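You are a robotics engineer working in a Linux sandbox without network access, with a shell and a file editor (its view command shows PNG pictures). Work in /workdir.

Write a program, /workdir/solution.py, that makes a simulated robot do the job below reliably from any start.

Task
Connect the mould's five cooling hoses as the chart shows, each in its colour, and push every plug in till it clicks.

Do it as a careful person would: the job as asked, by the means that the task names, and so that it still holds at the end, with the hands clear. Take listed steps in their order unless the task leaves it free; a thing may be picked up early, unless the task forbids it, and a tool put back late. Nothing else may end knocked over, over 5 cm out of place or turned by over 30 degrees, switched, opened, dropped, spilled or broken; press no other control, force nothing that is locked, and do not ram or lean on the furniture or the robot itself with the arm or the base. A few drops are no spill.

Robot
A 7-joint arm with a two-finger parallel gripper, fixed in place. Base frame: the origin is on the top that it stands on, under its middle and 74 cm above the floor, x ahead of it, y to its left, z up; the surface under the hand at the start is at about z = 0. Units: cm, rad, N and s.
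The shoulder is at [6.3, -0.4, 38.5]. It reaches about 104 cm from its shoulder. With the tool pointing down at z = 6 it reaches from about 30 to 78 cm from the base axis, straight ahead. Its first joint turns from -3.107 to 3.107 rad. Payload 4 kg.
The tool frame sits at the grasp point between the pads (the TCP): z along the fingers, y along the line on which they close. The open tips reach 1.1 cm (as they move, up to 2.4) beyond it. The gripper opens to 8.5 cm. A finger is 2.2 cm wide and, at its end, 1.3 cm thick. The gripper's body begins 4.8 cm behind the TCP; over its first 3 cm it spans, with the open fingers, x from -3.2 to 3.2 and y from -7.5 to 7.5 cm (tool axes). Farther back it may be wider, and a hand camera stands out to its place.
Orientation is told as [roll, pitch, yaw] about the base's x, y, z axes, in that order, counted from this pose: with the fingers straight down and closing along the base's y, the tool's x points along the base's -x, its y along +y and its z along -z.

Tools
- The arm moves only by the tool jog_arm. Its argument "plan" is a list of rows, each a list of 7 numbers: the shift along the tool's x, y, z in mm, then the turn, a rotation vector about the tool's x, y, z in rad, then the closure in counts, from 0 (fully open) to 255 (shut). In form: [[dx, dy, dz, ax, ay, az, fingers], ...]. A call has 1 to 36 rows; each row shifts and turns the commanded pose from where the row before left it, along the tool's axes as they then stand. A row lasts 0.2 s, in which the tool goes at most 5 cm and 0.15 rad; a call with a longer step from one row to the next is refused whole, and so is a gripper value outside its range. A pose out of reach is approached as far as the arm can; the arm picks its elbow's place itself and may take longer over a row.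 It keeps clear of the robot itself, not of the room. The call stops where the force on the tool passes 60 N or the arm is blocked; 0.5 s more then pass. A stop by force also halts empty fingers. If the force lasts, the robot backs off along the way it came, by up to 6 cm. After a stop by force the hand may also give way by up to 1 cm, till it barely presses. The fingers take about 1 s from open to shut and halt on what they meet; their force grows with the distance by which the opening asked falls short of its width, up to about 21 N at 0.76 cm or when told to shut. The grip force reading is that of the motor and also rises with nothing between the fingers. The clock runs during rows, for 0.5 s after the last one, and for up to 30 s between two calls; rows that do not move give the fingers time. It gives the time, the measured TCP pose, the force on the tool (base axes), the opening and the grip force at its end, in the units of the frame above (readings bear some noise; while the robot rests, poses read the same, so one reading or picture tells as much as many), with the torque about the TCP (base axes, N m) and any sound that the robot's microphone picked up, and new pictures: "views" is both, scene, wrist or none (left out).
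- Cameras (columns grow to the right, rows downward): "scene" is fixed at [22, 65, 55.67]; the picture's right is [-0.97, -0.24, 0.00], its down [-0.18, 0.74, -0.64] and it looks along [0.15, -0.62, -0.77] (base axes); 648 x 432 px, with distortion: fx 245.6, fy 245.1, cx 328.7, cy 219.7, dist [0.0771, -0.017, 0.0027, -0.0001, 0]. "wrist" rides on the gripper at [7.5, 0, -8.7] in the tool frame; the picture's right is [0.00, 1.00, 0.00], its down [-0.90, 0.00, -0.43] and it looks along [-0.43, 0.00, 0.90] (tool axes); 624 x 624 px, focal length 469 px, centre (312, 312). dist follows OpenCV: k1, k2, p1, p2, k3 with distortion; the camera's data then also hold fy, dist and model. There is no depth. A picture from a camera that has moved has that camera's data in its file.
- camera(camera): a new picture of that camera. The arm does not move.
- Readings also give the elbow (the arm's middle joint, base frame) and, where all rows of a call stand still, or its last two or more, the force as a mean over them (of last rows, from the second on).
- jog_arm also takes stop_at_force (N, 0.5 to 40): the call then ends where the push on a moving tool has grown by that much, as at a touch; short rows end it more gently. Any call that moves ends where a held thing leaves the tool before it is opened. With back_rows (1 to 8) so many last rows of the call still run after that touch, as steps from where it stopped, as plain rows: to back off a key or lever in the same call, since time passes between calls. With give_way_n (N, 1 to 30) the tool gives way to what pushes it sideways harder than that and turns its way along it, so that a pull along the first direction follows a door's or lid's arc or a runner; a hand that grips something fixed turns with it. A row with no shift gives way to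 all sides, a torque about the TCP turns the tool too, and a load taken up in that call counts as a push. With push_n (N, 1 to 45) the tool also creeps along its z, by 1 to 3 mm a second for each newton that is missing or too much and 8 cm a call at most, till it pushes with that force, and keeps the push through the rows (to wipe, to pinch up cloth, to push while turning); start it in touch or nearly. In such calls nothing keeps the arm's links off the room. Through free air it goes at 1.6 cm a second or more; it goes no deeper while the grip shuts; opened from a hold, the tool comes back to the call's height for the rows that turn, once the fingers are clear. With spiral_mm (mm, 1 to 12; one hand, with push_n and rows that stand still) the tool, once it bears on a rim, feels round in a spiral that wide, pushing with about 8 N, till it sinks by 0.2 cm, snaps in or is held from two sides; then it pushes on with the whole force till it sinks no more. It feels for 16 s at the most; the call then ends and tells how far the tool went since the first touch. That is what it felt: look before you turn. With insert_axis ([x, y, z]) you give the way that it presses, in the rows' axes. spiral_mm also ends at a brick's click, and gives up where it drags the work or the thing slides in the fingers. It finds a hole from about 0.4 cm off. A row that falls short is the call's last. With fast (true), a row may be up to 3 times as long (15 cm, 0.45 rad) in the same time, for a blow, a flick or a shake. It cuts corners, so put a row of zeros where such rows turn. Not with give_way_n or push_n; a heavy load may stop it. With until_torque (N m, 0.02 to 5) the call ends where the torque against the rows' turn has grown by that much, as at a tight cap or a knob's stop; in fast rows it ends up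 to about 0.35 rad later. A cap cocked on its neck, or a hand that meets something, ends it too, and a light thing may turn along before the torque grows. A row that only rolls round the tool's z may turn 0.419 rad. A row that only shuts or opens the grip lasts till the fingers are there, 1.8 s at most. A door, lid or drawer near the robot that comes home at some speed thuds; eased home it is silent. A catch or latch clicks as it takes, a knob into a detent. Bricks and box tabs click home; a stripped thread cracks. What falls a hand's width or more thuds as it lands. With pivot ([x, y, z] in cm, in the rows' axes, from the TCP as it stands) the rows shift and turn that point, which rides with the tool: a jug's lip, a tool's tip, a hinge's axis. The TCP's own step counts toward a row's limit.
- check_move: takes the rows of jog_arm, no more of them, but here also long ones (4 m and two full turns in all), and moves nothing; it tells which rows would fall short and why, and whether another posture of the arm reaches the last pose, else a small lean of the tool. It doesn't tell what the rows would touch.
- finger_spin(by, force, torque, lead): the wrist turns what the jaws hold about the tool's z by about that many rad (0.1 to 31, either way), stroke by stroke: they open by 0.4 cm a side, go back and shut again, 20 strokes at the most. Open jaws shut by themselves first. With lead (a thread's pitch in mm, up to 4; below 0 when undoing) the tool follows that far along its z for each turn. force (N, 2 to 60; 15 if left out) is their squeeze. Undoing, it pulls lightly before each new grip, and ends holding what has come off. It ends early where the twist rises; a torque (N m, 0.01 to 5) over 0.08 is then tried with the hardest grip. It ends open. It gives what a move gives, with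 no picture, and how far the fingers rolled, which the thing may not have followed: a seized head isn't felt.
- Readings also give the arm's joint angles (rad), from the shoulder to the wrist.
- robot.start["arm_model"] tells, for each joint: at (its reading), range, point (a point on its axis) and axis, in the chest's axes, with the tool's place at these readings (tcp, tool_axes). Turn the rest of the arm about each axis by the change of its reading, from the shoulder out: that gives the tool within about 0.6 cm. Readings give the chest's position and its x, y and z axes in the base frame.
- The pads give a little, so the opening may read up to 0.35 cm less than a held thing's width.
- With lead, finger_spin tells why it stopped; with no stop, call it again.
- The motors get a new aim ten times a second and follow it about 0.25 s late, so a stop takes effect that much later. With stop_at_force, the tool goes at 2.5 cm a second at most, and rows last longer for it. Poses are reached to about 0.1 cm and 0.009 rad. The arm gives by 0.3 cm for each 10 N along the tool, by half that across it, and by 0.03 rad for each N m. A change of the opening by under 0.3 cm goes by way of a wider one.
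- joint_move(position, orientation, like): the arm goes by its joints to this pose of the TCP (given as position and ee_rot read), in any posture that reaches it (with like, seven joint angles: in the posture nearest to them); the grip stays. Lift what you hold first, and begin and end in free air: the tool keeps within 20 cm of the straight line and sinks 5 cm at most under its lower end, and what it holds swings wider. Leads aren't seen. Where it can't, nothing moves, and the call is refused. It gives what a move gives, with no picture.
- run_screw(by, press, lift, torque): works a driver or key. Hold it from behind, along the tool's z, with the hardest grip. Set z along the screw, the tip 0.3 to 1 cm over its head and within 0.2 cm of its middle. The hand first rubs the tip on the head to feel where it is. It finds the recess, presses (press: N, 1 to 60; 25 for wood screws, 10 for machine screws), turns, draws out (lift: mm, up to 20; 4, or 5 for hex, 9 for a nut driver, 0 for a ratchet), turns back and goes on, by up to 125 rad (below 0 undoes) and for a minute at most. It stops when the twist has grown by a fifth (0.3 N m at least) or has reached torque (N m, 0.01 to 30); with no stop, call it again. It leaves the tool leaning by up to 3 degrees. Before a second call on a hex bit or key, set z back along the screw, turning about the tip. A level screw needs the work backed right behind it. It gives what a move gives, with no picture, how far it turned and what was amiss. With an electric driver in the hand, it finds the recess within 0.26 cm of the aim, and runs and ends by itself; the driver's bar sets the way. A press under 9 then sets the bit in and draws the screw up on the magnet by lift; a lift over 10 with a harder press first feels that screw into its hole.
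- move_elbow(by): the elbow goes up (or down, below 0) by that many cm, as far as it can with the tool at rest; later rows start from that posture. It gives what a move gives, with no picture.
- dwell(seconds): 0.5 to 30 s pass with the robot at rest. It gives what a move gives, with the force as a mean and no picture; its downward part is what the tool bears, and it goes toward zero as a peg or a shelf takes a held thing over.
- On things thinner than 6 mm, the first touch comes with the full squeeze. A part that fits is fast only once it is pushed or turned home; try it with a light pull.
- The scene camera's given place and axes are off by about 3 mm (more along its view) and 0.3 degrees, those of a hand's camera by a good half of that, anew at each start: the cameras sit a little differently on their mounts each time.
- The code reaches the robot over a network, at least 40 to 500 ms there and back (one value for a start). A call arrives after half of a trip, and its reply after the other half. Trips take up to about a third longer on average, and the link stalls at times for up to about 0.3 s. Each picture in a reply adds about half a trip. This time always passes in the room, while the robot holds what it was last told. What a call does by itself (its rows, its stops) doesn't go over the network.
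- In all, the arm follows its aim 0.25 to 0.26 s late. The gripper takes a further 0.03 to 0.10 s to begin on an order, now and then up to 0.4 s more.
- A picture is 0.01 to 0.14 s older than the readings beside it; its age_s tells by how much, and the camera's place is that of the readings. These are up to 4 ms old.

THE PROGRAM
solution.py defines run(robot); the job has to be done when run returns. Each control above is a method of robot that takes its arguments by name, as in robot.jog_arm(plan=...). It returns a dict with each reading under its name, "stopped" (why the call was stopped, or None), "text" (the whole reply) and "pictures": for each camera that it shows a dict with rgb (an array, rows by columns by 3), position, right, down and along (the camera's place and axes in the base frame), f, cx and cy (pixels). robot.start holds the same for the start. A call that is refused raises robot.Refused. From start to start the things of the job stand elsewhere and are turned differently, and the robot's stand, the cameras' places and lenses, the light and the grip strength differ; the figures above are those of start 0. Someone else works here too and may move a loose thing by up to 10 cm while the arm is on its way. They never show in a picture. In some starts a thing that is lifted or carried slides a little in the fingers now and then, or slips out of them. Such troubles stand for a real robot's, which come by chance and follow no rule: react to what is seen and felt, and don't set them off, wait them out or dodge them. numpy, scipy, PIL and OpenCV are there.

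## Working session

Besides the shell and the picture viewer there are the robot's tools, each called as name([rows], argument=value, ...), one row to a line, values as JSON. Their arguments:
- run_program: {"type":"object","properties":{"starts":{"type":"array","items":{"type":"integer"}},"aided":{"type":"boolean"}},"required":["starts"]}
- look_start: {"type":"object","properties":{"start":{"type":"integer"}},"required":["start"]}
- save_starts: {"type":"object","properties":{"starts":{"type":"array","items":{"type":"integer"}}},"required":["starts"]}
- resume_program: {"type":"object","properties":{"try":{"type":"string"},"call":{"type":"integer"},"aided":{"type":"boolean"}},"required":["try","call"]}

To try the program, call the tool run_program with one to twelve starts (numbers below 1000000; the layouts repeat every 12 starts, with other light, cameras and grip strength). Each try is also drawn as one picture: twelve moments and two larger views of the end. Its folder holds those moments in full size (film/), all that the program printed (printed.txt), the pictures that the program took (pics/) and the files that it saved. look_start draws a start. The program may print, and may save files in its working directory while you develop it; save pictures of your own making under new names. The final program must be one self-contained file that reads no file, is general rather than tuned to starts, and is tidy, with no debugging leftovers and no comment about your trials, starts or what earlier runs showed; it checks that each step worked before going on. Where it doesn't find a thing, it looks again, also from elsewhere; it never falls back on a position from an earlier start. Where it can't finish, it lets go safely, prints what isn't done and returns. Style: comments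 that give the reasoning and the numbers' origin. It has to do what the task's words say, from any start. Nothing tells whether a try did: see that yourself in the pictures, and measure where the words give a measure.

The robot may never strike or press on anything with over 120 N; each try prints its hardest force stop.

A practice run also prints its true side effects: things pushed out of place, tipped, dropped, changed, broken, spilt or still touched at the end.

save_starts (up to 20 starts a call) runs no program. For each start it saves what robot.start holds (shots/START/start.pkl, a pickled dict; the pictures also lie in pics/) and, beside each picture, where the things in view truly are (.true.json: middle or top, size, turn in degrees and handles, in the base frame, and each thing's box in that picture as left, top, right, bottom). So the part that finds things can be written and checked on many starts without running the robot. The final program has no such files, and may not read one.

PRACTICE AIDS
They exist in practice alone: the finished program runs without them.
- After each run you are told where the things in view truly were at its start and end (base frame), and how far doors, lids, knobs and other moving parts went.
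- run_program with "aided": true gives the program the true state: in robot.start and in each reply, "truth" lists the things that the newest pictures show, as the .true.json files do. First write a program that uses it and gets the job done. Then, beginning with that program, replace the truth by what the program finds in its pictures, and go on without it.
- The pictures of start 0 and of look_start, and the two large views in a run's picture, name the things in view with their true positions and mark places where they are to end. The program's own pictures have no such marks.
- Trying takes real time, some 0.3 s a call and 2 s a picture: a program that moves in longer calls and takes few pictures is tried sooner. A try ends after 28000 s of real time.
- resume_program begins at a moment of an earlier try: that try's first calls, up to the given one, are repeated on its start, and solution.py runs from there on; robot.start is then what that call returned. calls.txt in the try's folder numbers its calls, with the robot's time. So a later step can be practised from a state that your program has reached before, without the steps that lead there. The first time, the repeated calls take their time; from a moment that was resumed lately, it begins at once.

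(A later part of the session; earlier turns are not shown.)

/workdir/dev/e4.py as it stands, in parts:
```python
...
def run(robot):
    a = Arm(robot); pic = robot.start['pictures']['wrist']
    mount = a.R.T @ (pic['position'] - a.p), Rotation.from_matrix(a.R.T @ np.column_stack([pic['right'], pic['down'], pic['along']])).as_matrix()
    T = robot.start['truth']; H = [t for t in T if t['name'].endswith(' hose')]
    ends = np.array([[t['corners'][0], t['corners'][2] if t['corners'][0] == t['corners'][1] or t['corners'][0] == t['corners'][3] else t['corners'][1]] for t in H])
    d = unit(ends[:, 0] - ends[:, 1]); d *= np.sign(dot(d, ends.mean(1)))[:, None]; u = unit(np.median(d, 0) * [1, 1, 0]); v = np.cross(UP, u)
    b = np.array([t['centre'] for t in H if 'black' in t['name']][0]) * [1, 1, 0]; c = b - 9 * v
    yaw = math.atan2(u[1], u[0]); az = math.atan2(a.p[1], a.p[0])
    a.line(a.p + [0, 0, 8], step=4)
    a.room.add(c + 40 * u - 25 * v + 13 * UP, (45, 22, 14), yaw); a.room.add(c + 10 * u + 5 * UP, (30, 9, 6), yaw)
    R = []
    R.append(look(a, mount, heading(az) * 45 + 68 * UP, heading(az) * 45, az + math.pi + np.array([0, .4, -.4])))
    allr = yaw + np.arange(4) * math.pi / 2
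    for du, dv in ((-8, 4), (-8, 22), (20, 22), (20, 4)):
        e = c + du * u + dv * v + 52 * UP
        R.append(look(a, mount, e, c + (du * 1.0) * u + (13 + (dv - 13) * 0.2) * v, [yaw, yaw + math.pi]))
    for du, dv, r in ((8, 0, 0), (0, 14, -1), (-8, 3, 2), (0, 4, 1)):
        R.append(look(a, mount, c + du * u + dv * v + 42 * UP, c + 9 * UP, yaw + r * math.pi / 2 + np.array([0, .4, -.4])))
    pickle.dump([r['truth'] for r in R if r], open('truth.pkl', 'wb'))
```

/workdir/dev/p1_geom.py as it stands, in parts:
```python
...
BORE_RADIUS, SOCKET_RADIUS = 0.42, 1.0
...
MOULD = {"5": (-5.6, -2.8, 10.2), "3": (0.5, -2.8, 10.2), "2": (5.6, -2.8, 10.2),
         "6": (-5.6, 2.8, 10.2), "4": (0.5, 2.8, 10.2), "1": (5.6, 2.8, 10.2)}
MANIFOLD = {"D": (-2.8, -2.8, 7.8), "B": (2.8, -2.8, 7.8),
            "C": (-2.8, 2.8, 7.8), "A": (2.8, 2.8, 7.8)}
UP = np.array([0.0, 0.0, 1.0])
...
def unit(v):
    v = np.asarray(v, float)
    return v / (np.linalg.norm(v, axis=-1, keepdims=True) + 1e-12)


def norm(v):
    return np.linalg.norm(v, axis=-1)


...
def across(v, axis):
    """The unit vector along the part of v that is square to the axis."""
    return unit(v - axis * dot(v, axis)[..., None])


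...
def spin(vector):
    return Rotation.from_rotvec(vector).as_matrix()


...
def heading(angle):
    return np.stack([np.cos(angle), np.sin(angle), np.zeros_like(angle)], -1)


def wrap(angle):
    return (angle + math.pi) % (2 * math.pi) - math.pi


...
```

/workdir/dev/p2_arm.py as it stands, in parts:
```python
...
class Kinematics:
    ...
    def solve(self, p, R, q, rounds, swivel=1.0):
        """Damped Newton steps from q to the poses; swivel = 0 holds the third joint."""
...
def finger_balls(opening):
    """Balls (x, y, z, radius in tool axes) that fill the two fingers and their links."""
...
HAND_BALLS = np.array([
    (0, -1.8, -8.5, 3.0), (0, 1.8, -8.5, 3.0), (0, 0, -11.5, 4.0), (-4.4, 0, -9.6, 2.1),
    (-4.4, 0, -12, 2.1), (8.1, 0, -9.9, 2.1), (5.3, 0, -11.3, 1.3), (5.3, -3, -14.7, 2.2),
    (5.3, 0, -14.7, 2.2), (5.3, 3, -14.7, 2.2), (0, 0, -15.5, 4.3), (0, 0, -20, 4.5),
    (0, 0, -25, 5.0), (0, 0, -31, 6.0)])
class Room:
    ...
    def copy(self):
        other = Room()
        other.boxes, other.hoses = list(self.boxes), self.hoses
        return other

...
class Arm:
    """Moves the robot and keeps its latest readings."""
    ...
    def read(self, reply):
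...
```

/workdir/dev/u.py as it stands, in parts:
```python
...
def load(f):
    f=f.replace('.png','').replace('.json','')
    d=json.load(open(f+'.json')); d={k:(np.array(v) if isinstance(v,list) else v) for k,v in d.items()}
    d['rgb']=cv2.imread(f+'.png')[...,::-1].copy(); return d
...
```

View /workdir/v/m.png

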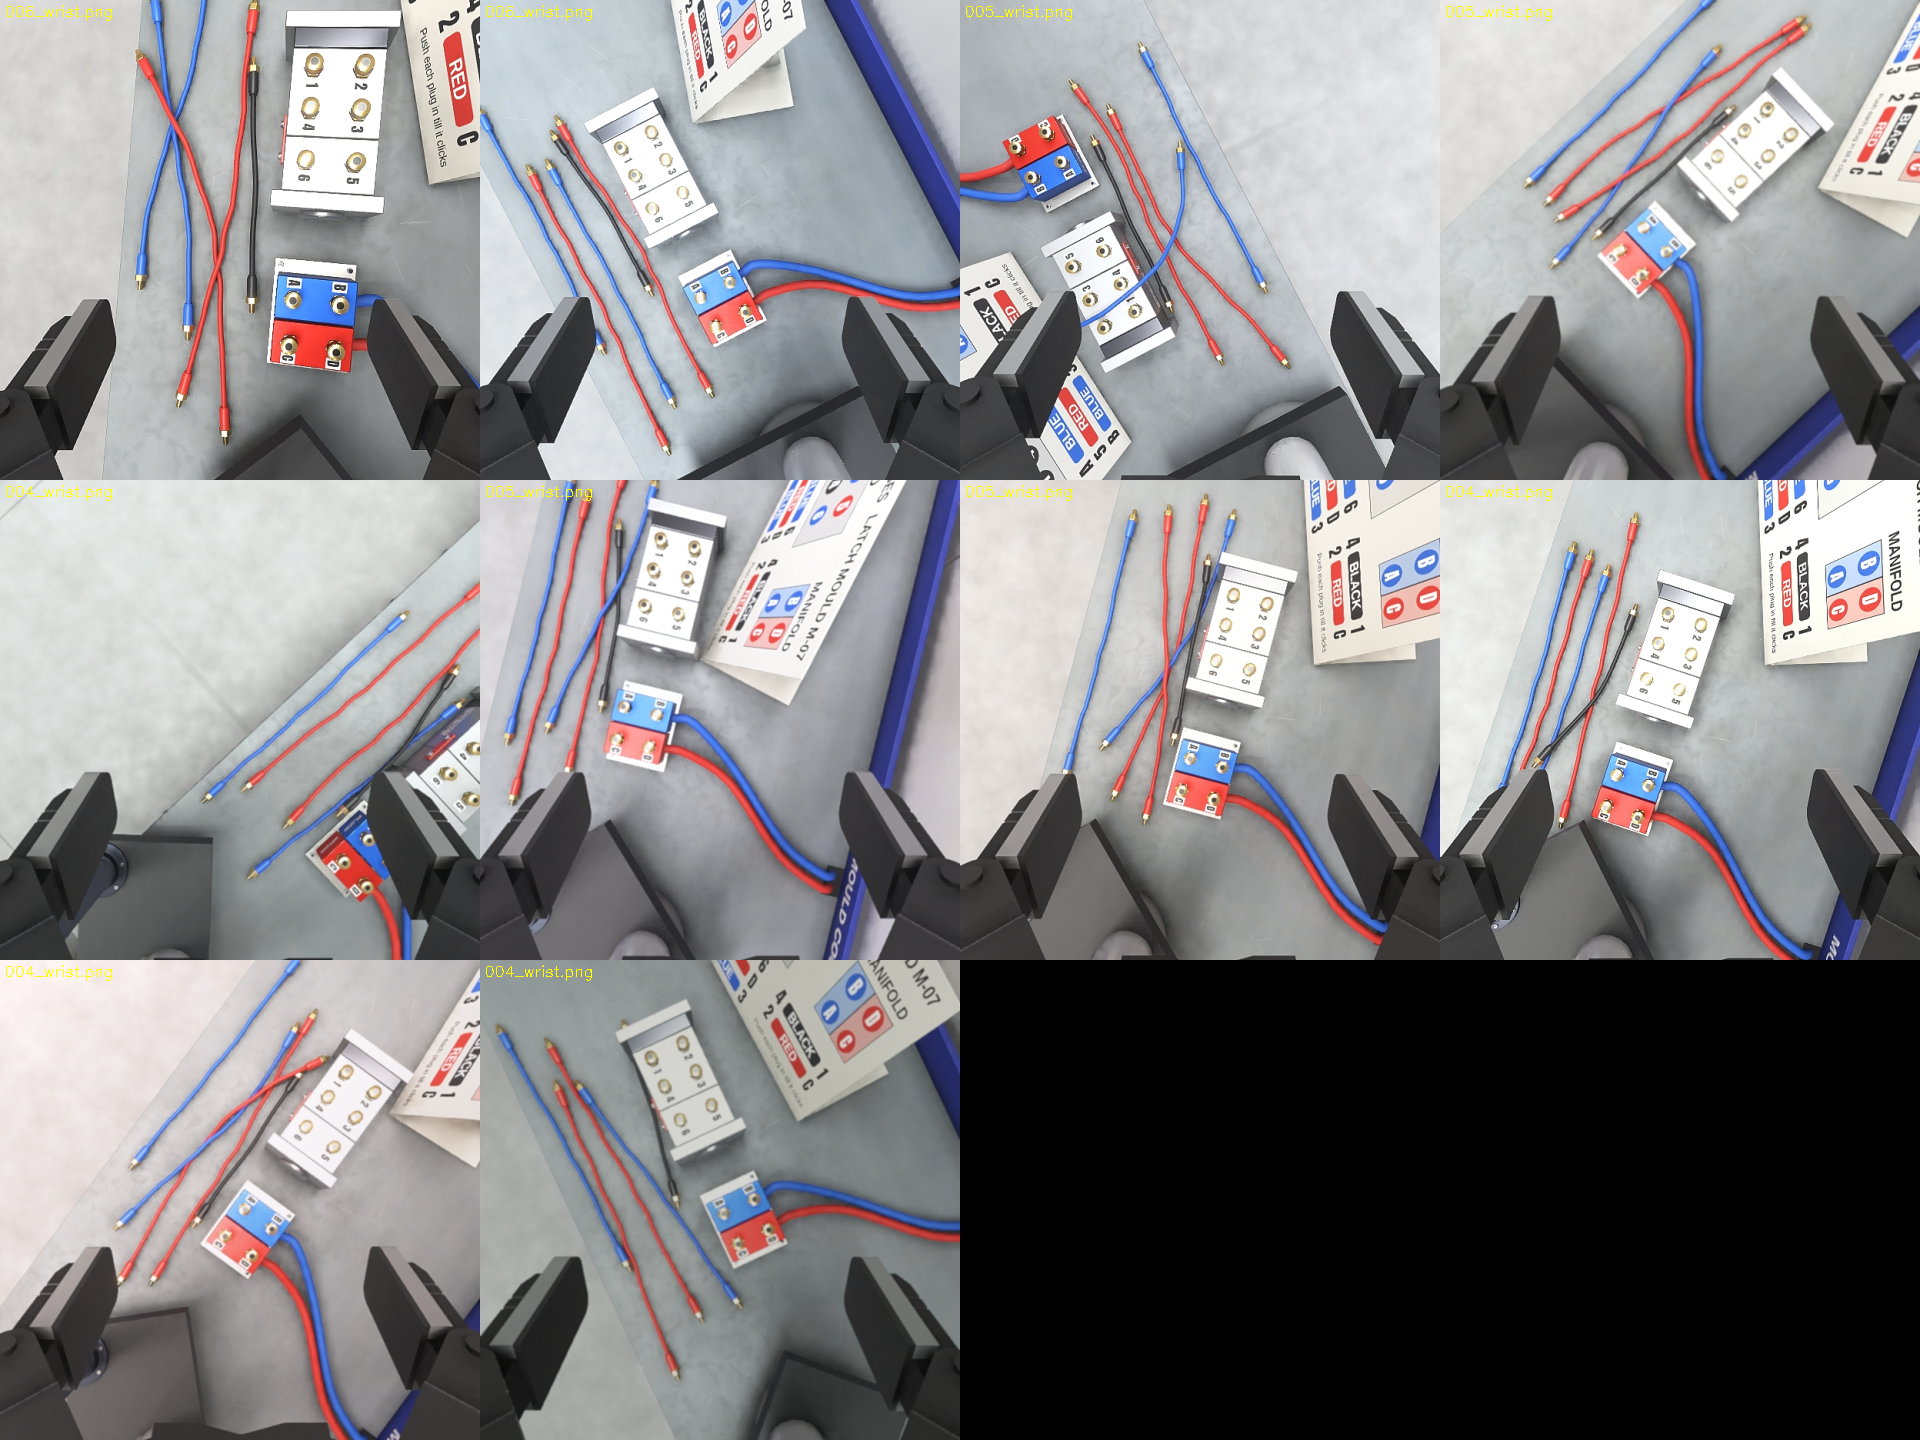

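```bash
cd /workdir/dev; cat > dbg.py <<'EOF'

import pickle, time, sys
np.set_printoptions(precision=2, suppress=True, linewidth=200)
LOG = open('log.txt', 'a') if __name__ != 'offline' else sys.stdout
def log(*a):
    print(*a, file=LOG, flush=True)
EOF
cat > p3_view.py <<'EOF'

# ---------------------------------------------------------------- pictures

def ramp(x, zero, one):
    return np.clip((x - zero) / (one - zero), 0, 1)


def lookup(image, uv):
    """Bilinear values of an image at pixel positions; 0 outside it."""
    flat = np.zeros((-(-uv[..., 0].size // 1024) * 1024, 2), np.float32)
    flat[:uv[..., 0].size] = np.clip(uv.reshape(-1, 2), -9, 9999)
    values = cv2.remap(image, flat.reshape(-1, 1024, 2), None, cv2.INTER_LINEAR)
    return values.reshape(len(flat), -1)[:uv[..., 0].size].reshape(uv.shape[:-1] + image.shape[2:])


class View:
    """A picture of the hand camera: its place, and how much each pixel is of each colour."""

    def __init__(self, picture, mount, opening):
        self.given = (np.array(picture["position"], float), Rotation.from_matrix(
            np.column_stack([picture["right"], picture["down"], picture["along"]])).as_matrix())
        self.f = picture["f"]
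        self.centre = np.array([picture["cx"], picture["cy"]]) - 0.5
        self.size = np.array(picture["rgb"].shape[1::-1])
        self.correct(mount.error)
        self.open = self.clear_of_fingers(mount, opening)
        rgb = cv2.GaussianBlur(picture["rgb"].astype(np.float32), (0, 0), 0.6) / 255
        # The bench is grey, so the weakly coloured pixels tell the cast and the exposure.
        top = rgb.max(2)
        grey = (top - rgb.min(2) < 0.22 * top) & (top > 0.2) & (top < 0.95) & (self.open > 0)
        cast = np.median(rgb[grey], axis=0) if grey.sum() > 500 else np.full(3, 0.6, np.float32)
        self.rgb = np.minimum(rgb * (cast.mean() / cast), np.maximum(rgb, cast.mean() / cast.max()))
        r, g, b = np.moveaxis(self.rgb, -1, 0)
        top = self.rgb.max(2) + 0.04
        red = ramp((r - np.maximum(g, b)) / top, 0.22, 0.46)
        blue = ramp((b - r) / top, 0.26, 0.52)
        brass = ramp((np.minimum(r, 1.15 * g) - b) / top, 0.09, 0.26) * ramp(g / (r + 0.01), 0.5, 0.66)
        black = ramp(top / cast.mean(), 0.74, 0.5) * (1 - np.maximum(np.maximum(red, blue), brass))
        self.maps = {"red": red, "blue": blue, "black": black, "brass": brass}
        for name, image in self.maps.items():
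            self.maps[name] = (image * self.open).astype(np.float32)

    def correct(self, error):
        eye, axes = self.given
        self.eye, self.axes = eye + axes @ error[:3], axes @ spin(error[3:])

    def clear_of_fingers(self, mount, opening):
        mask = np.ones(self.size[::-1], np.uint8)
        balls = np.r_[finger_balls(opening), HAND_BALLS[:2]]
        for (x, y, depth), radius in zip((balls[:, :3] - mount.place) @ mount.axes, balls[:, 3]):
            if depth > 4:
                u, v = self.centre + self.f * np.array([x, y]) / depth
                cv2.circle(mask, (int(u), int(v)), int(self.f * (radius + 0.4) / depth), 0, -1)
        return mask.astype(np.float32)

    def depth(self, points):
        return (points - self.eye) @ self.axes[:, 2]

    def project(self, points):
        local = (points - self.eye) @ self.axes
        return self.centre + self.f * local[..., :2] / np.maximum(local[..., 2:], 1.0)

    def rays(self, uv):
        xy = (np.asarray(uv, float) - self.centre) / self.f
        return unit(np.concatenate([xy, np.ones_like(xy[..., :1])], -1) @ self.axes.T)

    def on_level(self, uv, z):
        ray = self.rays(uv)
        return self.eye + ray * (z - self.eye[2]) / np.minimum(ray[..., 2:], -0.05)

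    def at(self, name, points):
        return lookup(self.maps[name], self.project(points))

    def shows(self, points):
        return lookup(self.open, self.project(points))


class Mount:
    """Where the camera sits on the tool, and the error of that: a shift and a turn."""

    def __init__(self, arm, picture):
        self.place = arm.R.T @ (np.array(picture["position"]) - arm.p)
        axes = np.column_stack([picture["right"], picture["down"], picture["along"]])
        self.axes = Rotation.from_matrix(arm.R.T @ axes).as_matrix()
        self.error = np.zeros(6)

    def poses(self, eyes, targets, downs):
        """Tool poses that aim the camera at the targets, the picture's foot towards downs."""
        along = unit(targets - eyes)
        down = across(downs, along)
        R = np.stack([np.cross(down, along), down, along + 0 * down], -1) @ self.axes.T
        return eyes - R @ self.place, R


# ---------------------------------------------------------------- the sockets

MANIFOLD_U = -25.0  # the manifold's middle from the mould's, near enough for a first look
SOCKET_PATTERN = {**MOULD, **{k: (u + MANIFOLD_U, v, z) for k, (u, v, z) in MANIFOLD.items()}}


def block_sockets(block, pose):
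    x, y, yaw = pose
    return {name: spin(UP * yaw) @ at + (x, y, 0) for name, at in block.items()}


def ring_map(view, corner, cell, cells, z):
    """How much each cell of a level grid looks like a brass disc on other ground."""
    x, y = np.meshgrid(*(corner[i] + cell * np.arange(cells) for i in (0, 1)))
    brass = view.at("brass", np.stack([x, y, np.full_like(x, z)], -1))
    k = np.arange(-math.ceil(2.4 / cell), math.ceil(2.4 / cell) + 1) * cell
    r = np.hypot(k[:, None], k)
    inner, outer = (r > 0.45) & (r < 1.0), (r > 1.7) & (r < 2.4)
    kernel = inner / inner.sum() - 1.5 * outer / outer.sum()
    return np.clip(cv2.filter2D(brass, -1, kernel.astype(np.float32)), 0, 0.6) / 0.6


def match_pattern(view, pattern, middle, span, yaws, slack):
    """The pose at which the most sockets of a pattern lie on brass discs, and its score."""
    cell = 0.25
    cells = int(2 * (span + 32) / cell)
    corner = np.asarray(middle[:2]) - (span + 32)
    wide = np.ones((2 * int(slack / cell) + 1,) * 2, np.uint8)
    rings = {z: cv2.dilate(ring_map(view, corner, cell, cells, z), wide)
             for z in {at[2] for at in pattern.values()}}
    stride, edge, best = (2 if slack else 1), int(32 / cell), (-1.0, None)
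    for yaw in yaws:
        total = 0.0
        for at in block_sockets(pattern, (0, 0, yaw)).values():
            i, j = np.round(at[:2] / cell).astype(int) + edge
            total = total + rings[at[2]][j:j + cells - 2 * edge:stride, i:i + cells - 2 * edge:stride]
        row, column = np.unravel_index(total.argmax(), total.shape)
        if total.max() > best[0]:
            best = (total.max(), (*(corner + cell * (edge + stride * np.array([column, row]))), yaw))
    return best[1], best[0] / len(pattern)


def sight_station(view):
    """Rough poses of the mould and the manifold in a picture from above, and a score of 0 to 1."""
    middle = view.on_level(view.centre, 9.0)
    pose, score = match_pattern(view, SOCKET_PATTERN, middle, 45, np.radians(np.arange(0, 360, 2)), 0.5)
    yaws = pose[2] + np.radians(np.arange(-8, 8.1, 1))
    mould = match_pattern(view, MOULD, pose, 2, yaws, 0)[0]
    manifold = match_pattern(view, MANIFOLD, pose[:2] + MANIFOLD_U * heading(pose[2])[:2], 3, yaws, 0)[0]
    return mould, manifold, score


def find_bore(view, guess, span):
    """The pixel at the middle of a socket's bore, or None where it isn't plainly seen."""
    rim = heading(np.linspace(0, 2 * math.pi, 24, endpoint=False))
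    if view.shows(guess + 1.3 * rim).min() < 0.9:
        return None
    for reach, count in ((span, 2 * int(span / 0.06) + 1), (0.08, 9), (0.02, 5)):
        k = np.linspace(-reach, reach, count)
        centres = guess + np.stack(np.meshgrid(k, k, [0.0]), -1).reshape(-1, 1, 3)
        # The bore may be dark or shiny; either way it is grey, in a brass ring, with an edge.
        inside, outside = (lookup(view.rgb, view.project(centres + (BORE_RADIUS + d) * rim))
                           for d in (-0.08, 0.08))
        edge = np.sqrt(norm(inside - outside))
        ring = view.at("brass", centres + 0.68 * rim).mean(1)
        hole = view.at("brass", centres + 0.27 * rim).mean(1)
        score = edge.mean(1) - 0.5 * edge.std(1) + 0.3 * (ring - hole) * (reach == span)
        guess = centres[score.argmax(), 0]
    best = score.argmax()
    seen = ring[best] > 0.35 and hole[best] < 0.25 and score[best] > 0.3
    return view.project(guess) if seen else None


def calibrate(views, mould, manifold):
    """Fit the camera's mounting error and both blocks' poses to the bores in all views.

    Gives the error, the poses, and the number of bores in each view that fit."""
    def sockets(x):
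        found = {**block_sockets(MOULD, x[6:9]), **block_sockets(MANIFOLD, x[9:12])}
        return {name: at + UP * x[12] for name, at in found.items()}

    def misses(x, marks):
        for view in views:
            view.correct(x[:6])
        at = sockets(x)
        return np.array([views[i].project(at[name]) - uv for i, name, uv in marks]).reshape(-1, 2)

    # The mount is said to be off by about 0.2 cm and 0.003 rad; that holds what the views leave free.
    spread = np.r_[[0.25] * 3, [0.005] * 3, [99] * 6, 0.15]
    x = first = np.r_[np.zeros(6), mould, manifold, 0.0]
    for span in (1.0, 0.3):
        marks = [(i, name, uv) for i, view in enumerate(views) for name, at in sockets(x).items()
                 for uv in [find_bore(view, at, span)] if uv is not None]
        x = least_squares(lambda y: np.r_[misses(y, marks).ravel() / 0.5, (y - first) / spread], x,
                          loss="soft_l1", x_scale=np.minimum(spread, 0.1)).x
        off = norm(misses(x, marks))
    fitting = [(i, name) for (i, name, _), miss in zip(marks, off) if miss < 2.0]
    log('calibrate', len(marks), len(fitting), 'rms %.2f' % np.sqrt(np.mean(np.minimum(off, 2) ** 2)), 'err', x[:3], x[3:6] * 1000, 'dz %.2f' % x[12])
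    calibrate.marks = marks
    return x[:6], x[6:9], x[9:12], sockets(x), fitting

EOF
cat > off.py <<'EOF'
import glob, os, json, types
__name__ = 'offline'
for f in ['p1_geom.py', 'dbg.py'] + sorted(glob.glob('/workdir/dev/p[2-9]*.py')):
    exec(compile(open(os.path.join('/workdir/dev', f)).read(), f, 'exec'))
def loadpic(f):
    f = f.replace('.png', '').replace('.json', '')
    d = json.load(open(f + '.json')); d = {k: (np.array(v) if isinstance(v, list) else v) for k, v in d.items()}
    d['rgb'] = cv2.imread(f + '.png')[..., ::-1].copy(); return d
def start_of(n):
    s = pickle.load(open(f'/workdir/shots/{n}/start.pkl', 'rb')); a = Arm(types.SimpleNamespace(start=s))
    return a, Mount(a, s['pictures']['wrist'])
def survey_dir(n): return glob.glob(f'/workdir/runs/00[89]_start{n}')[0]
def survey_pics(n): return [loadpic(f) for f in sorted(glob.glob(survey_dir(n) + '/pics/*wrist.png'))[1:]]
def save(name, ims, cols):
    ims = list(ims)
    while len(ims) % cols: ims.append(np.zeros_like(ims[0]))
    cv2.imwrite('/workdir/v/' + name, np.vstack([np.hstack(ims[i:i + cols]) for i in range(0, len(ims), cols)])[..., ::-1])
EOF
cat > t1.py <<'EOF'
exec(open('/workdir/dev/off.py').read())
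res={}
for n in range(12):
    a,m=start_of(n); V=[View(p,m,8.5) for p in survey_pics(n)]
    t=time.time(); S=[sight_station(v) for v in V]
    best=max(S,key=lambda s:s[2]); print(n,np.array([s[2] for s in S]),np.array([norm(np.subtract(s[0],best[0])) for s in S]),'%.1fs'%((time.time()-t)/len(V)))
    err,mo,ma,sock,fit=calibrate(V,best[0],best[1])
    rel=spin(UP*mo[2]).T@np.r_[ma[:2]-mo[:2],0]; print('   mould',mo,np.degrees(mo[2]).round(1),'rel',rel,'dyaw %.2f'%np.degrees(ma[2]-mo[2]))
    # free triangulation in mould frame
    loc={}
    for name in sock:
        A=np.zeros((3,3));b=np.zeros(3);k=0
        for i,nm,uv in calibrate.marks:
            if nm==name and (i,nm) in fit: r=V[i].rays(uv);M=np.eye(3)-np.outer(r,r);A+=M;b+=M@V[i].eye;k+=1
        if k>2: loc[name]=spin(UP*mo[2]).T@(np.linalg.solve(A,b)-np.r_[mo[:2],0])
    T=pickle.load(open(survey_dir(n)+'/truth.pkl','rb')); ch=[t for tt in T for t in tt if 'chart' in t['name']]
    if ch: print('   chart',spin(UP*mo[2]).T@(ch[0]['centre']-np.r_[mo[:2],0]),np.degrees(wrap(np.radians(ch[0]['yaw'])-mo[2]-math.pi)).round(), 'robot',spin(UP*mo[2]).T@-np.r_[mo[:2],0])
    res[n]=(err,mo,ma,sock,loc)
for name in SOCKET_PATTERN:
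    L=np.array([r[4][name] for r in res.values() if name in r[4]]); print(name,np.round(L.mean(0),3).tolist(),L.std(0))
pickle.dump(res,open('/workdir/dev/station.pkl','wb'))
EOF
python3 t1.py
```

```text
Traceback (most recent call last):
  File "/workdir/dev/t1.py", line 5, in <module>
    t=time.time(); S=[sight_station(v) for v in V]
                      ~~~~~~~~~~~~~^^^
  File "/workdir/dev/p3_view.py", line 140, in sight_station
    pose, score = match_pattern(view, SOCKET_PATTERN, middle, 45, np.radians(np.arange(0, 360, 2)), 0.5)
                  ~~~~~~~~~~~~~^^^^^^^^^^^^^^^^^^^^^^^^^^^^^^^^^^^^^^^^^^^^^^^^^^^^^^^^^^^^^^^^^^^^^^^^^
  File "/workdir/dev/p3_view.py", line 130, in match_pattern
    total = total + rings[at[2]][j:j + cells - 2 * edge:stride, i:i + cells - 2 * edge:stride]
                    ~~~~~^^^^^^^
KeyError: np.float64(10.199999999999998)
```

```bash
cd /workdir/dev; python3 - <<'EOF'
s=open('p3_view.py').read()
s=s.replace("""        for at in block_sockets(pattern, (0, 0, yaw)).values():
            i, j = np.round(at[:2] / cell).astype(int) + edge
            total = total + rings[at[2]][j:j + cells - 2 * edge:stride, i:i + cells - 2 * edge:stride]
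""","""        for name, at in block_sockets(pattern, (0, 0, yaw)).items():
            i, j = np.round(at[:2] / cell).astype(int) + edge
            ring = rings[pattern[name][2]]
            total = total + ring[j:j + cells - 2 * edge:stride, i:i + cells - 2 * edge:stride]
""")
open('p3_view.py','w').write(s)
EOF
python3 t1.py
```

```text
0 [0.89 0.7  0.5  0.69 0.85 0.83 0.99 0.96] [0.37 0.69 6.39 0.9  0.77 0.59 0.   0.68] 0.4s
calibrate 36 34 rms 0.91 err [-0.05  0.    0.13] [0.78 0.79 1.81] dz 0.00
   mould [50.21 10.94 -0.  ] -0.1 rel [-25.11  -0.03   0.  ] dyaw 0.12
   chart [ 11.82 -17.42  13.3 ] -2.0 robot [-50.19 -11.03   0.  ]
1 [0.99 0.81 0.31 0.54 0.82 0.8  0.76] [0.   0.55 6.01 0.34 0.12 0.16 0.35] 0.4s
calibrate 27 19 rms 1.36 err [-0.51  0.79 -0.01] [30.22 13.01  5.19] dz 0.01
   mould [38.29 46.65  0.78] 44.7 rel [-25.01  -0.08   0.  ] dyaw 0.60
   chart [ 16.76 -18.33  13.3 ] 13.0 robot [-60.03  -6.26   0.  ]
2 [0.84 0.98 0.91 0.42 0.67 0.97 1.   0.87] [0.79 0.11 6.24 6.87 0.52 0.66 0.   0.23] 0.4s
calibrate 42 26 rms 1.46 err [-0.88 -0.19 -0.09] [ 2.16 13.03  4.98] dz -0.41
   mould [60.14 21.13 -0.01] -0.8 rel [-24.89  -0.41   0.  ] dyaw 0.54
3 [0.51 0.99 0.79 0.35 0.6  0.78 0.8  0.77] [0.41 0.   0.3  0.73 0.45 0.12 0.15 0.09] 0.4s
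calibrate 34 15 rms 1.73 err [ 0.4   0.02 -0.56] [ -0.27 -12.32   6.31] dz -0.87
   mould [55.88 36.04  0.79] 45.4 rel [-25.43   0.4    0.  ] dyaw -0.08
   chart [ 13.56 -27.93  13.3 ] -10.0 robot [-64.89  14.52   0.  ]
4 [0.88 0.94 0.8  0.5  0.8  0.84 0.8 ] [0.23 0.   0.67 0.23 0.58 0.22 0.16] 0.4s
calibrate 29 26 rms 1.16 err [ 0.18 -0.06 -0.  ] [-3.9   0.9   1.03] dz -0.12
   mould [41.82 50.28  0.79] 45.1 rel [-24.8   -0.13   0.  ] dyaw 5.41
   chart [  7.69 -20.98  13.3 ] -14.0 robot [-65.13  -5.92   0.  ]
5 [0.92 1.   0.82 0.4  0.66 0.77 0.78 0.74] [0.13 0.   0.38 3.25 3.23 0.25 0.13 0.28] 0.4s
calibrate 25 25 rms 0.91 err [-0.04  0.04 -0.24] [ 0.51 -5.07 -1.26] dz 0.03
   mould [48.75 36.07  0.79] 45.1 rel [-25.06   0.12   0.  ] dyaw -0.97
   chart [ 23.   -17.82  13.3 ] 18.0 robot [-59.95   9.11   0.  ]
6 [0.88 0.88 0.55 0.36 0.43 0.8  0.9 ] [ 0.26  0.31 21.92  5.31  3.19  0.8   0.  ] 0.4s
calibrate 15 14 rms 0.87 err [-0.14  0.14  0.19] [0.21 3.88 1.03] dz -0.22
   mould [38.39 39.61  0.79] 45.2 rel [-25.16   0.01   0.  ] dyaw 0.27
7 [0.8  0.97 0.91 0.44 0.6  0.97 0.99 0.91] [0.61 0.23 0.48 1.01 0.68 0.62 0.   0.41] 0.4s
calibrate 36 27 rms 1.37 err [-0.57  0.17 -0.48] [1.64 6.89 8.95] dz -0.34
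   mould [41.62 50.27  0.77] 44.2 rel [-24.86  -0.37   0.  ] dyaw 0.47
8 [0.98 0.91 0.41 0.65 1.   0.93 0.86] [0.52 0.6  5.92 0.33 0.   0.69 0.51] 0.4s
calibrate 33 20 rms 1.47 err [-0.26  0.68 -0.27] [23.96  8.03  5.02] dz -0.04
   mould [ 39.6  -38.31   5.49] 314.8 rel [-25.05  -0.13   0.  ] dyaw 0.10
   chart [ 15.47 -19.74  13.3 ] -11.0 robot [-55.09  -1.09   0.  ]
9 [0.93 1.   0.95 0.39 0.5  0.77 0.6  0.67] [0.17 0.   0.31 3.2  3.15 0.24 3.13 0.07] 0.3s
calibrate 23 23 rms 0.98 err [0.14 0.04 0.12] [ 2.27 -1.44 -1.23] dz 0.15
   mould [ 43.09 -48.71   5.5 ] 315.1 rel [-24.96   0.03   0.  ] dyaw 0.93
   chart [  8.82 -25.24  13.3 ] 3.0 robot [-64.9    4.04   0.  ]
10 [0.91 0.9  0.73 0.28 0.39 0.61 0.61 0.76] [ 0.    0.1   0.16 29.05 26.51  6.28  0.08  0.27] 0.4s
calibrate 23 22 rms 0.98 err [ 0.02 -0.05 -0.2 ] [ 1.8  -0.5  -1.11] dz -0.04
   mould [60.12  0.95  0.  ] 0.0 rel [-24.92   0.     0.  ] dyaw -0.87
11 [0.95 0.98 1.   0.77 0.7  0.71 0.8  0.48] [ 0.43  0.27  0.   28.16 28.48  0.53  0.69  0.84] 0.4s
calibrate 28 27 rms 0.96 err [-0.17  0.12  0.13] [ 0.06 -2.12  1.24] dz -0.03
   mould [44.96 13.94  3.14] 180.0 rel [-25.05   0.02   0.  ] dyaw 0.15
   chart [  7.48 -22.76  13.3 ] 5.0 robot [44.95 13.97  0.  ]
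5 [-5.559, -2.782, 10.081] [0.06 0.05 0.23]
3 [0.389, -2.777, 10.281] [0.16 0.08 0.13]
2 [5.496, -2.791, 10.129] [0.12 0.05 0.35]
6 [-5.57, 2.811, 10.108] [0.03 0.02 0.22]
4 [0.486, 2.816, 10.189] [0.02 0.02 0.21]
1 [5.519, 2.814, 10.095] [0.05 0.02 0.25]
D nan nan
B [-22.297, -2.832, 7.777] [0. 0. 0.]
C [-27.896, 2.762, 7.874] [0. 0. 0.]
A [-22.305, 2.82, 7.71] [0.02 0.05 0.12]/workdir/dev/t1.py:20: RuntimeWarning: Mean of empty slice.
  L=np.array([r[4][name] for r in res.values() if name in r[4]]); print(name,np.round(L.mean(0),3).tolist(),L.std(0))
numpy/_core/_methods.py:144: RuntimeWarning: invalid value encountered in scalar divide
  ret = ret.dtype.type(ret / rcount)
numpy/_core/_methods.py:222: RuntimeWarning: Degrees of freedom <= 0 for slice
  ret = _var(a, axis=axis, dtype=dtype, out=out, ddof=ddof,
numpy/_core/_methods.py:180: RuntimeWarning: invalid value encountered in divide
  arrmean = um.true_divide(arrmean, div, out=arrmean,
numpy/_core/_methods.py:214: RuntimeWarning: invalid value encountered in scalar divide
  ret = ret.dtype.type(ret / rcount)
```

```bash
cd /workdir/dev; cat > t2.py <<'EOF'
exec(open('/workdir/dev/off.py').read())
res=pickle.load(open('station.pkl','rb')); ims=[]
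for n,ks in ((1,(0,4,6)),(2,(5,7)),(3,(5,6,7)),(8,(4,5)),(9,(5,)),(6,(5,))):
    a,m=start_of(n); P=survey_pics(n); sock=res[n][3]
    for k in ks:
        v=View(P[k],m,8.5)
        for name,at in sock.items():
            g=np.linspace(-1.8,1.8,150); pts=at+np.stack(np.meshgrid(g,g,[0.0]),-1)[:,:,0]
            im=(np.clip(lookup(v.rgb,v.project(pts)),0,1)*255).astype(np.uint8).copy()
            uv=find_bore(v,at,1.0)
            if uv is not None:
                c=(v.on_level(uv,at[2])-at)[:2]/3.6*149+74.5; cv2.circle(im,(int(c[0]*16),int(c[1]*16)),int(.42/3.6*149*16),(255,0,255),1,cv2.LINE_AA,4)
            cv2.putText(im,f'{n}.{k}{name}',(2,12),0,.4,(0,255,0)); ims.append(im)
save('m.png',ims,10)
EOF
python3 t2.py
```

```text
(no output)
```

View /workdir/v/m.png

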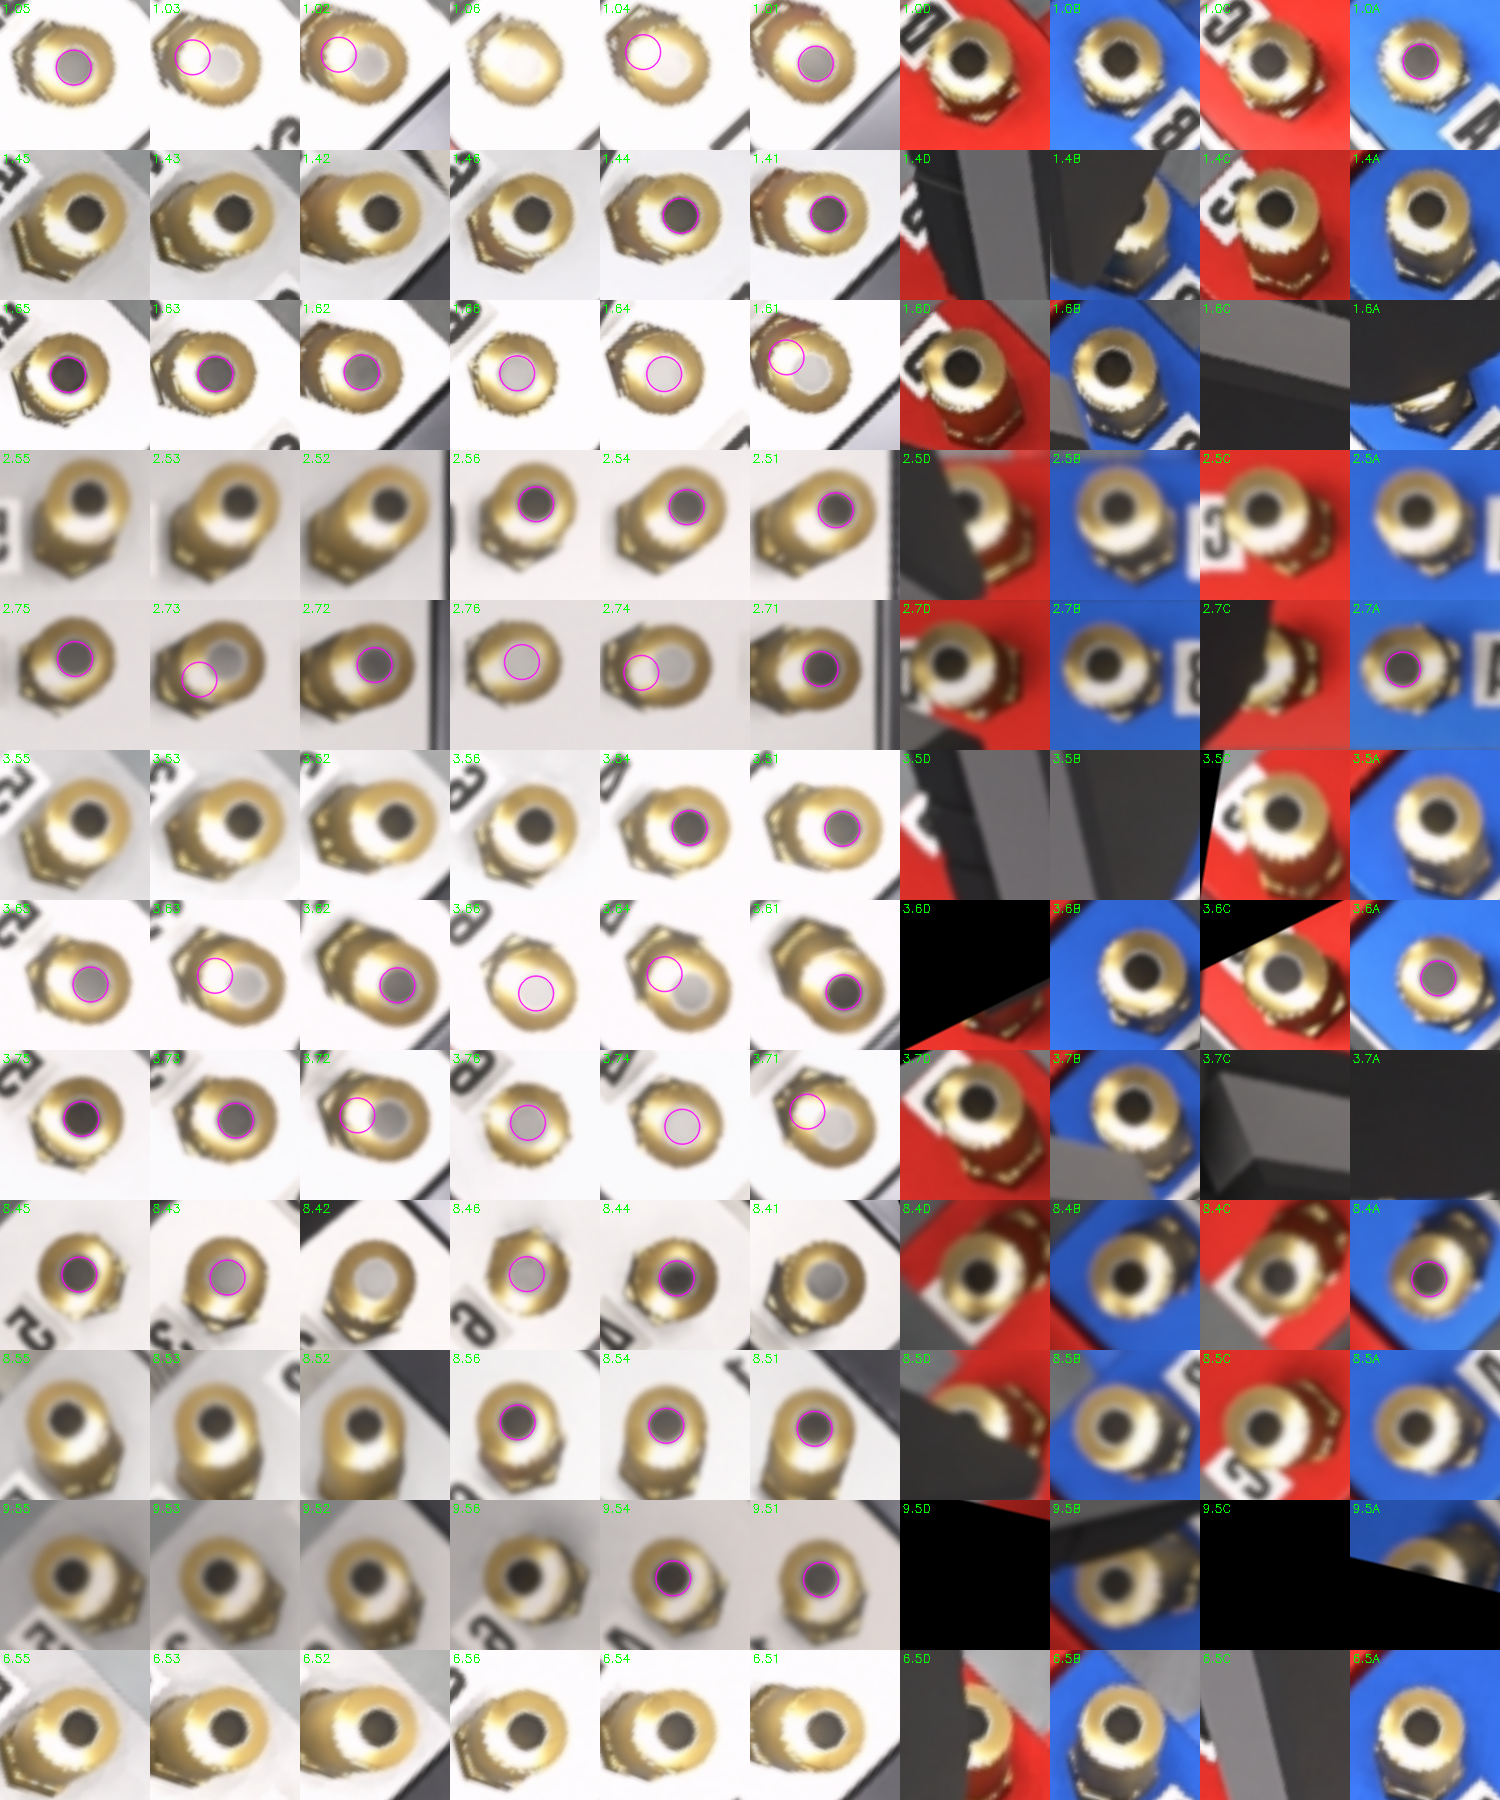

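```bash
cd /workdir/dev; python3 - <<'EOF'
s=open('p3_view.py').read()
i=s.index('def find_bore'); j=s.index('def calibrate')
s=s[:i]+'''def find_bore(view, guess, span):
    """The pixel at the middle of a socket's bore, or None where it isn't plainly seen.

    Seen square on, a bore mirrors the lamp; only those that show dark are used."""
    rim = heading(np.linspace(0, 2 * math.pi, 24, endpoint=False))
    if view.shows(guess + 1.3 * rim).min() < 0.9:
        return None
    k = np.linspace(-span, span, 2 * int(span / 0.05) + 1)
    centres = guess + np.stack(np.meshgrid(k, k, [0.0]), -1).reshape(-1, 1, 3)
    inside, outside = (lookup(view.rgb[..., 0], view.project(centres + r * rim)) for r in (0.25, 0.62))
    best = (np.percentile(outside, 15, axis=1) - np.percentile(inside, 85, axis=1)).argmax()
    dark, light, middle = np.median(inside[best]), np.percentile(outside[best], 15), centres[best, 0]
    if light < 1.4 * dark + 0.05 or view.at("brass", middle + 0.7 * rim).mean() < 0.35:
        return None
    # Along each spoke, the edge is where the bore has turned half as light as its surround.
    radii = np.linspace(0.2, 0.62, 22)
    for _ in range(2):
        spokes = lookup(view.rgb[..., 0], view.project(middle + radii[:, None, None] * rim))
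        level = (spokes - dark) / np.maximum(spokes[-4:].mean(0) - dark, 0.05)
        edge = radii[0] + (radii[1] - radii[0]) * ramp(level, 0.7, 0.3).sum(0)
        middle = middle + 2 * (edge[:, None] * rim).mean(0)
    return view.project(middle) if edge.std() < 0.05 and abs(edge.mean() - BORE_RADIUS) < 0.1 else None


'''+s[j:]
s=s.replace("for span in (1.0, 0.3):","for span in (1.0, 0.4):")
open('p3_view.py','w').write(s)
EOF
python3 t1.py 2>&1 | grep -v chart | cut -c1-130
```

```text
0 [0.89 0.7  0.5  0.69 0.85 0.83 0.99 0.96] [0.37 0.69 6.39 0.9  0.77 0.59 0.   0.68] 0.5s
calibrate 33 33 rms 0.61 err [-0.09 -0.01  0.17] [0.28 1.79 1.85] dz 0.03
   mould [50.15 10.92  0.  ] 0.0 rel [-25.04   0.04   0.  ] dyaw 0.06
1 [0.99 0.81 0.31 0.54 0.82 0.8  0.76] [0.   0.55 6.01 0.34 0.12 0.16 0.35] 0.4s
calibrate 29 29 rms 0.70 err [ 0.02 -0.2   0.11] [ 1.29 -1.02 -0.57] dz -0.06
   mould [38.3  46.59  0.79] 45.1 rel [-25.05   0.08   0.  ] dyaw -0.02
2 [0.84 0.98 0.91 0.42 0.67 0.97 1.   0.87] [0.79 0.11 6.24 6.87 0.52 0.66 0.   0.23] 0.3s
calibrate 36 36 rms 0.72 err [-0.16 -0.07 -0.03] [-1.74 -1.04 -0.15] dz 0.10
   mould [60.06 20.96 -0.  ] -0.1 rel [-25.01  -0.     0.  ] dyaw 0.15
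3 [0.51 0.99 0.79 0.35 0.6  0.78 0.8  0.77] [0.41 0.   0.3  0.73 0.45 0.12 0.15 0.09] 0.3s
calibrate 33 33 rms 0.76 err [0.04 0.06 0.06] [-1.1  -3.36 -0.29] dz -0.02
   mould [55.87 36.04  0.78] 44.9 rel [-25.04   0.03   0.  ] dyaw 0.04
4 [0.88 0.94 0.8  0.5  0.8  0.84 0.8 ] [0.23 0.   0.67 0.23 0.58 0.22 0.16] 0.4s
calibrate 30 30 rms 0.74 err [0.2  0.02 0.01] [-1.71  0.32  0.77] dz -0.05
   mould [41.78 50.25  0.79] 45.1 rel [-25.02   0.07   0.  ] dyaw -0.02
5 [0.92 1.   0.82 0.4  0.66 0.77 0.78 0.74] [0.13 0.   0.38 3.25 3.23 0.25 0.13 0.28] 0.3s
calibrate 30 30 rms 0.72 err [-0.01  0.01 -0.12] [ 0.17 -5.13 -1.58] dz -0.06
   mould [48.77 36.04  0.78] 44.9 rel [-25.     0.03   0.  ] dyaw 0.17
6 [0.88 0.88 0.55 0.36 0.43 0.8  0.9 ] [ 0.26  0.31 21.92  5.31  3.19  0.8   0.  ] 0.4s
calibrate 25 25 rms 0.75 err [-0.06  0.28  0.16] [3.59 0.75 0.78] dz 0.04
   mould [38.3  39.58  0.79] 45.0 rel [-25.04   0.02   0.  ] dyaw 0.02
7 [0.8  0.97 0.91 0.44 0.6  0.97 0.99 0.91] [0.61 0.23 0.48 1.01 0.68 0.62 0.   0.41] 0.3s
calibrate 40 40 rms 0.76 err [ 0.05  0.14 -0.23] [-2.85 -3.68  1.9 ] dz 0.05
   mould [41.81 50.2   0.78] 45.0 rel [-25.03   0.     0.  ] dyaw 0.12
8 [0.98 0.91 0.41 0.65 1.   0.93 0.86] [0.52 0.6  5.92 0.33 0.   0.69 0.51] 0.3s
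calibrate 35 35 rms 0.79 err [ 0.05  0.   -0.04] [ 4.38 -1.24  0.47] dz 0.04
   mould [ 39.52 -38.22   5.5 ] 315.0 rel [-25.03   0.03   0.  ] dyaw 0.05
9 [0.93 1.   0.95 0.39 0.5  0.77 0.6  0.67] [0.17 0.   0.31 3.2  3.15 0.24 3.13 0.07] 0.3s
calibrate 26 26 rms 0.73 err [0.25 0.05 0.2 ] [ 3.27 -3.53 -2.42] dz 0.05
   mould [ 43.08 -48.77   5.5 ] 315.0 rel [-24.99   0.03   0.  ] dyaw 0.09
10 [0.91 0.9  0.73 0.28 0.39 0.61 0.61 0.76] [ 0.    0.1   0.16 29.05 26.51  6.28  0.08  0.27] 0.3s
calibrate 27 27 rms 0.77 err [ 0.28 -0.1  -0.38] [ 0.39 -6.79 -0.75] dz 0.10
   mould [60.09  0.93  0.  ] 0.0 rel [-25.03   0.06   0.  ] dyaw -0.11
11 [0.95 0.98 1.   0.77 0.7  0.71 0.8  0.48] [ 0.43  0.27  0.   28.16 28.48  0.53  0.69  0.84] 0.3s
calibrate 39 39 rms 0.62 err [-0.14  0.11  0.14] [-0.41 -2.44  1.01] dz -0.05
   mould [44.95 13.94  3.14] 180.0 rel [-25.07   0.05   0.  ] dyaw -0.04
5 [-5.526, -2.767, 10.31] [0.02 0.01 0.08]
3 [0.49, -2.776, 10.293] [0.01 0.01 0.06]
2 [5.497, -2.772, 10.304] [0.02 0.02 0.04]
6 [-5.522, 2.829, 10.292] [0.01 0.02 0.08]
4 [0.487, 2.834, 10.31] [0.02 0.01 0.06]
1 [5.493, 2.835, 10.318] [0.01 0.01 0.07]
D [-27.883, -2.793, 7.665] [0.03 0.05 0.14]
B [-22.24, -2.781, 7.808] [0.02 0.02 0.05]
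C [-27.851, 2.839, 7.795] [0.01 0.03 0.04]
A [-22.236, 2.837, 7.827] [0.02 0.02 0.06]
```

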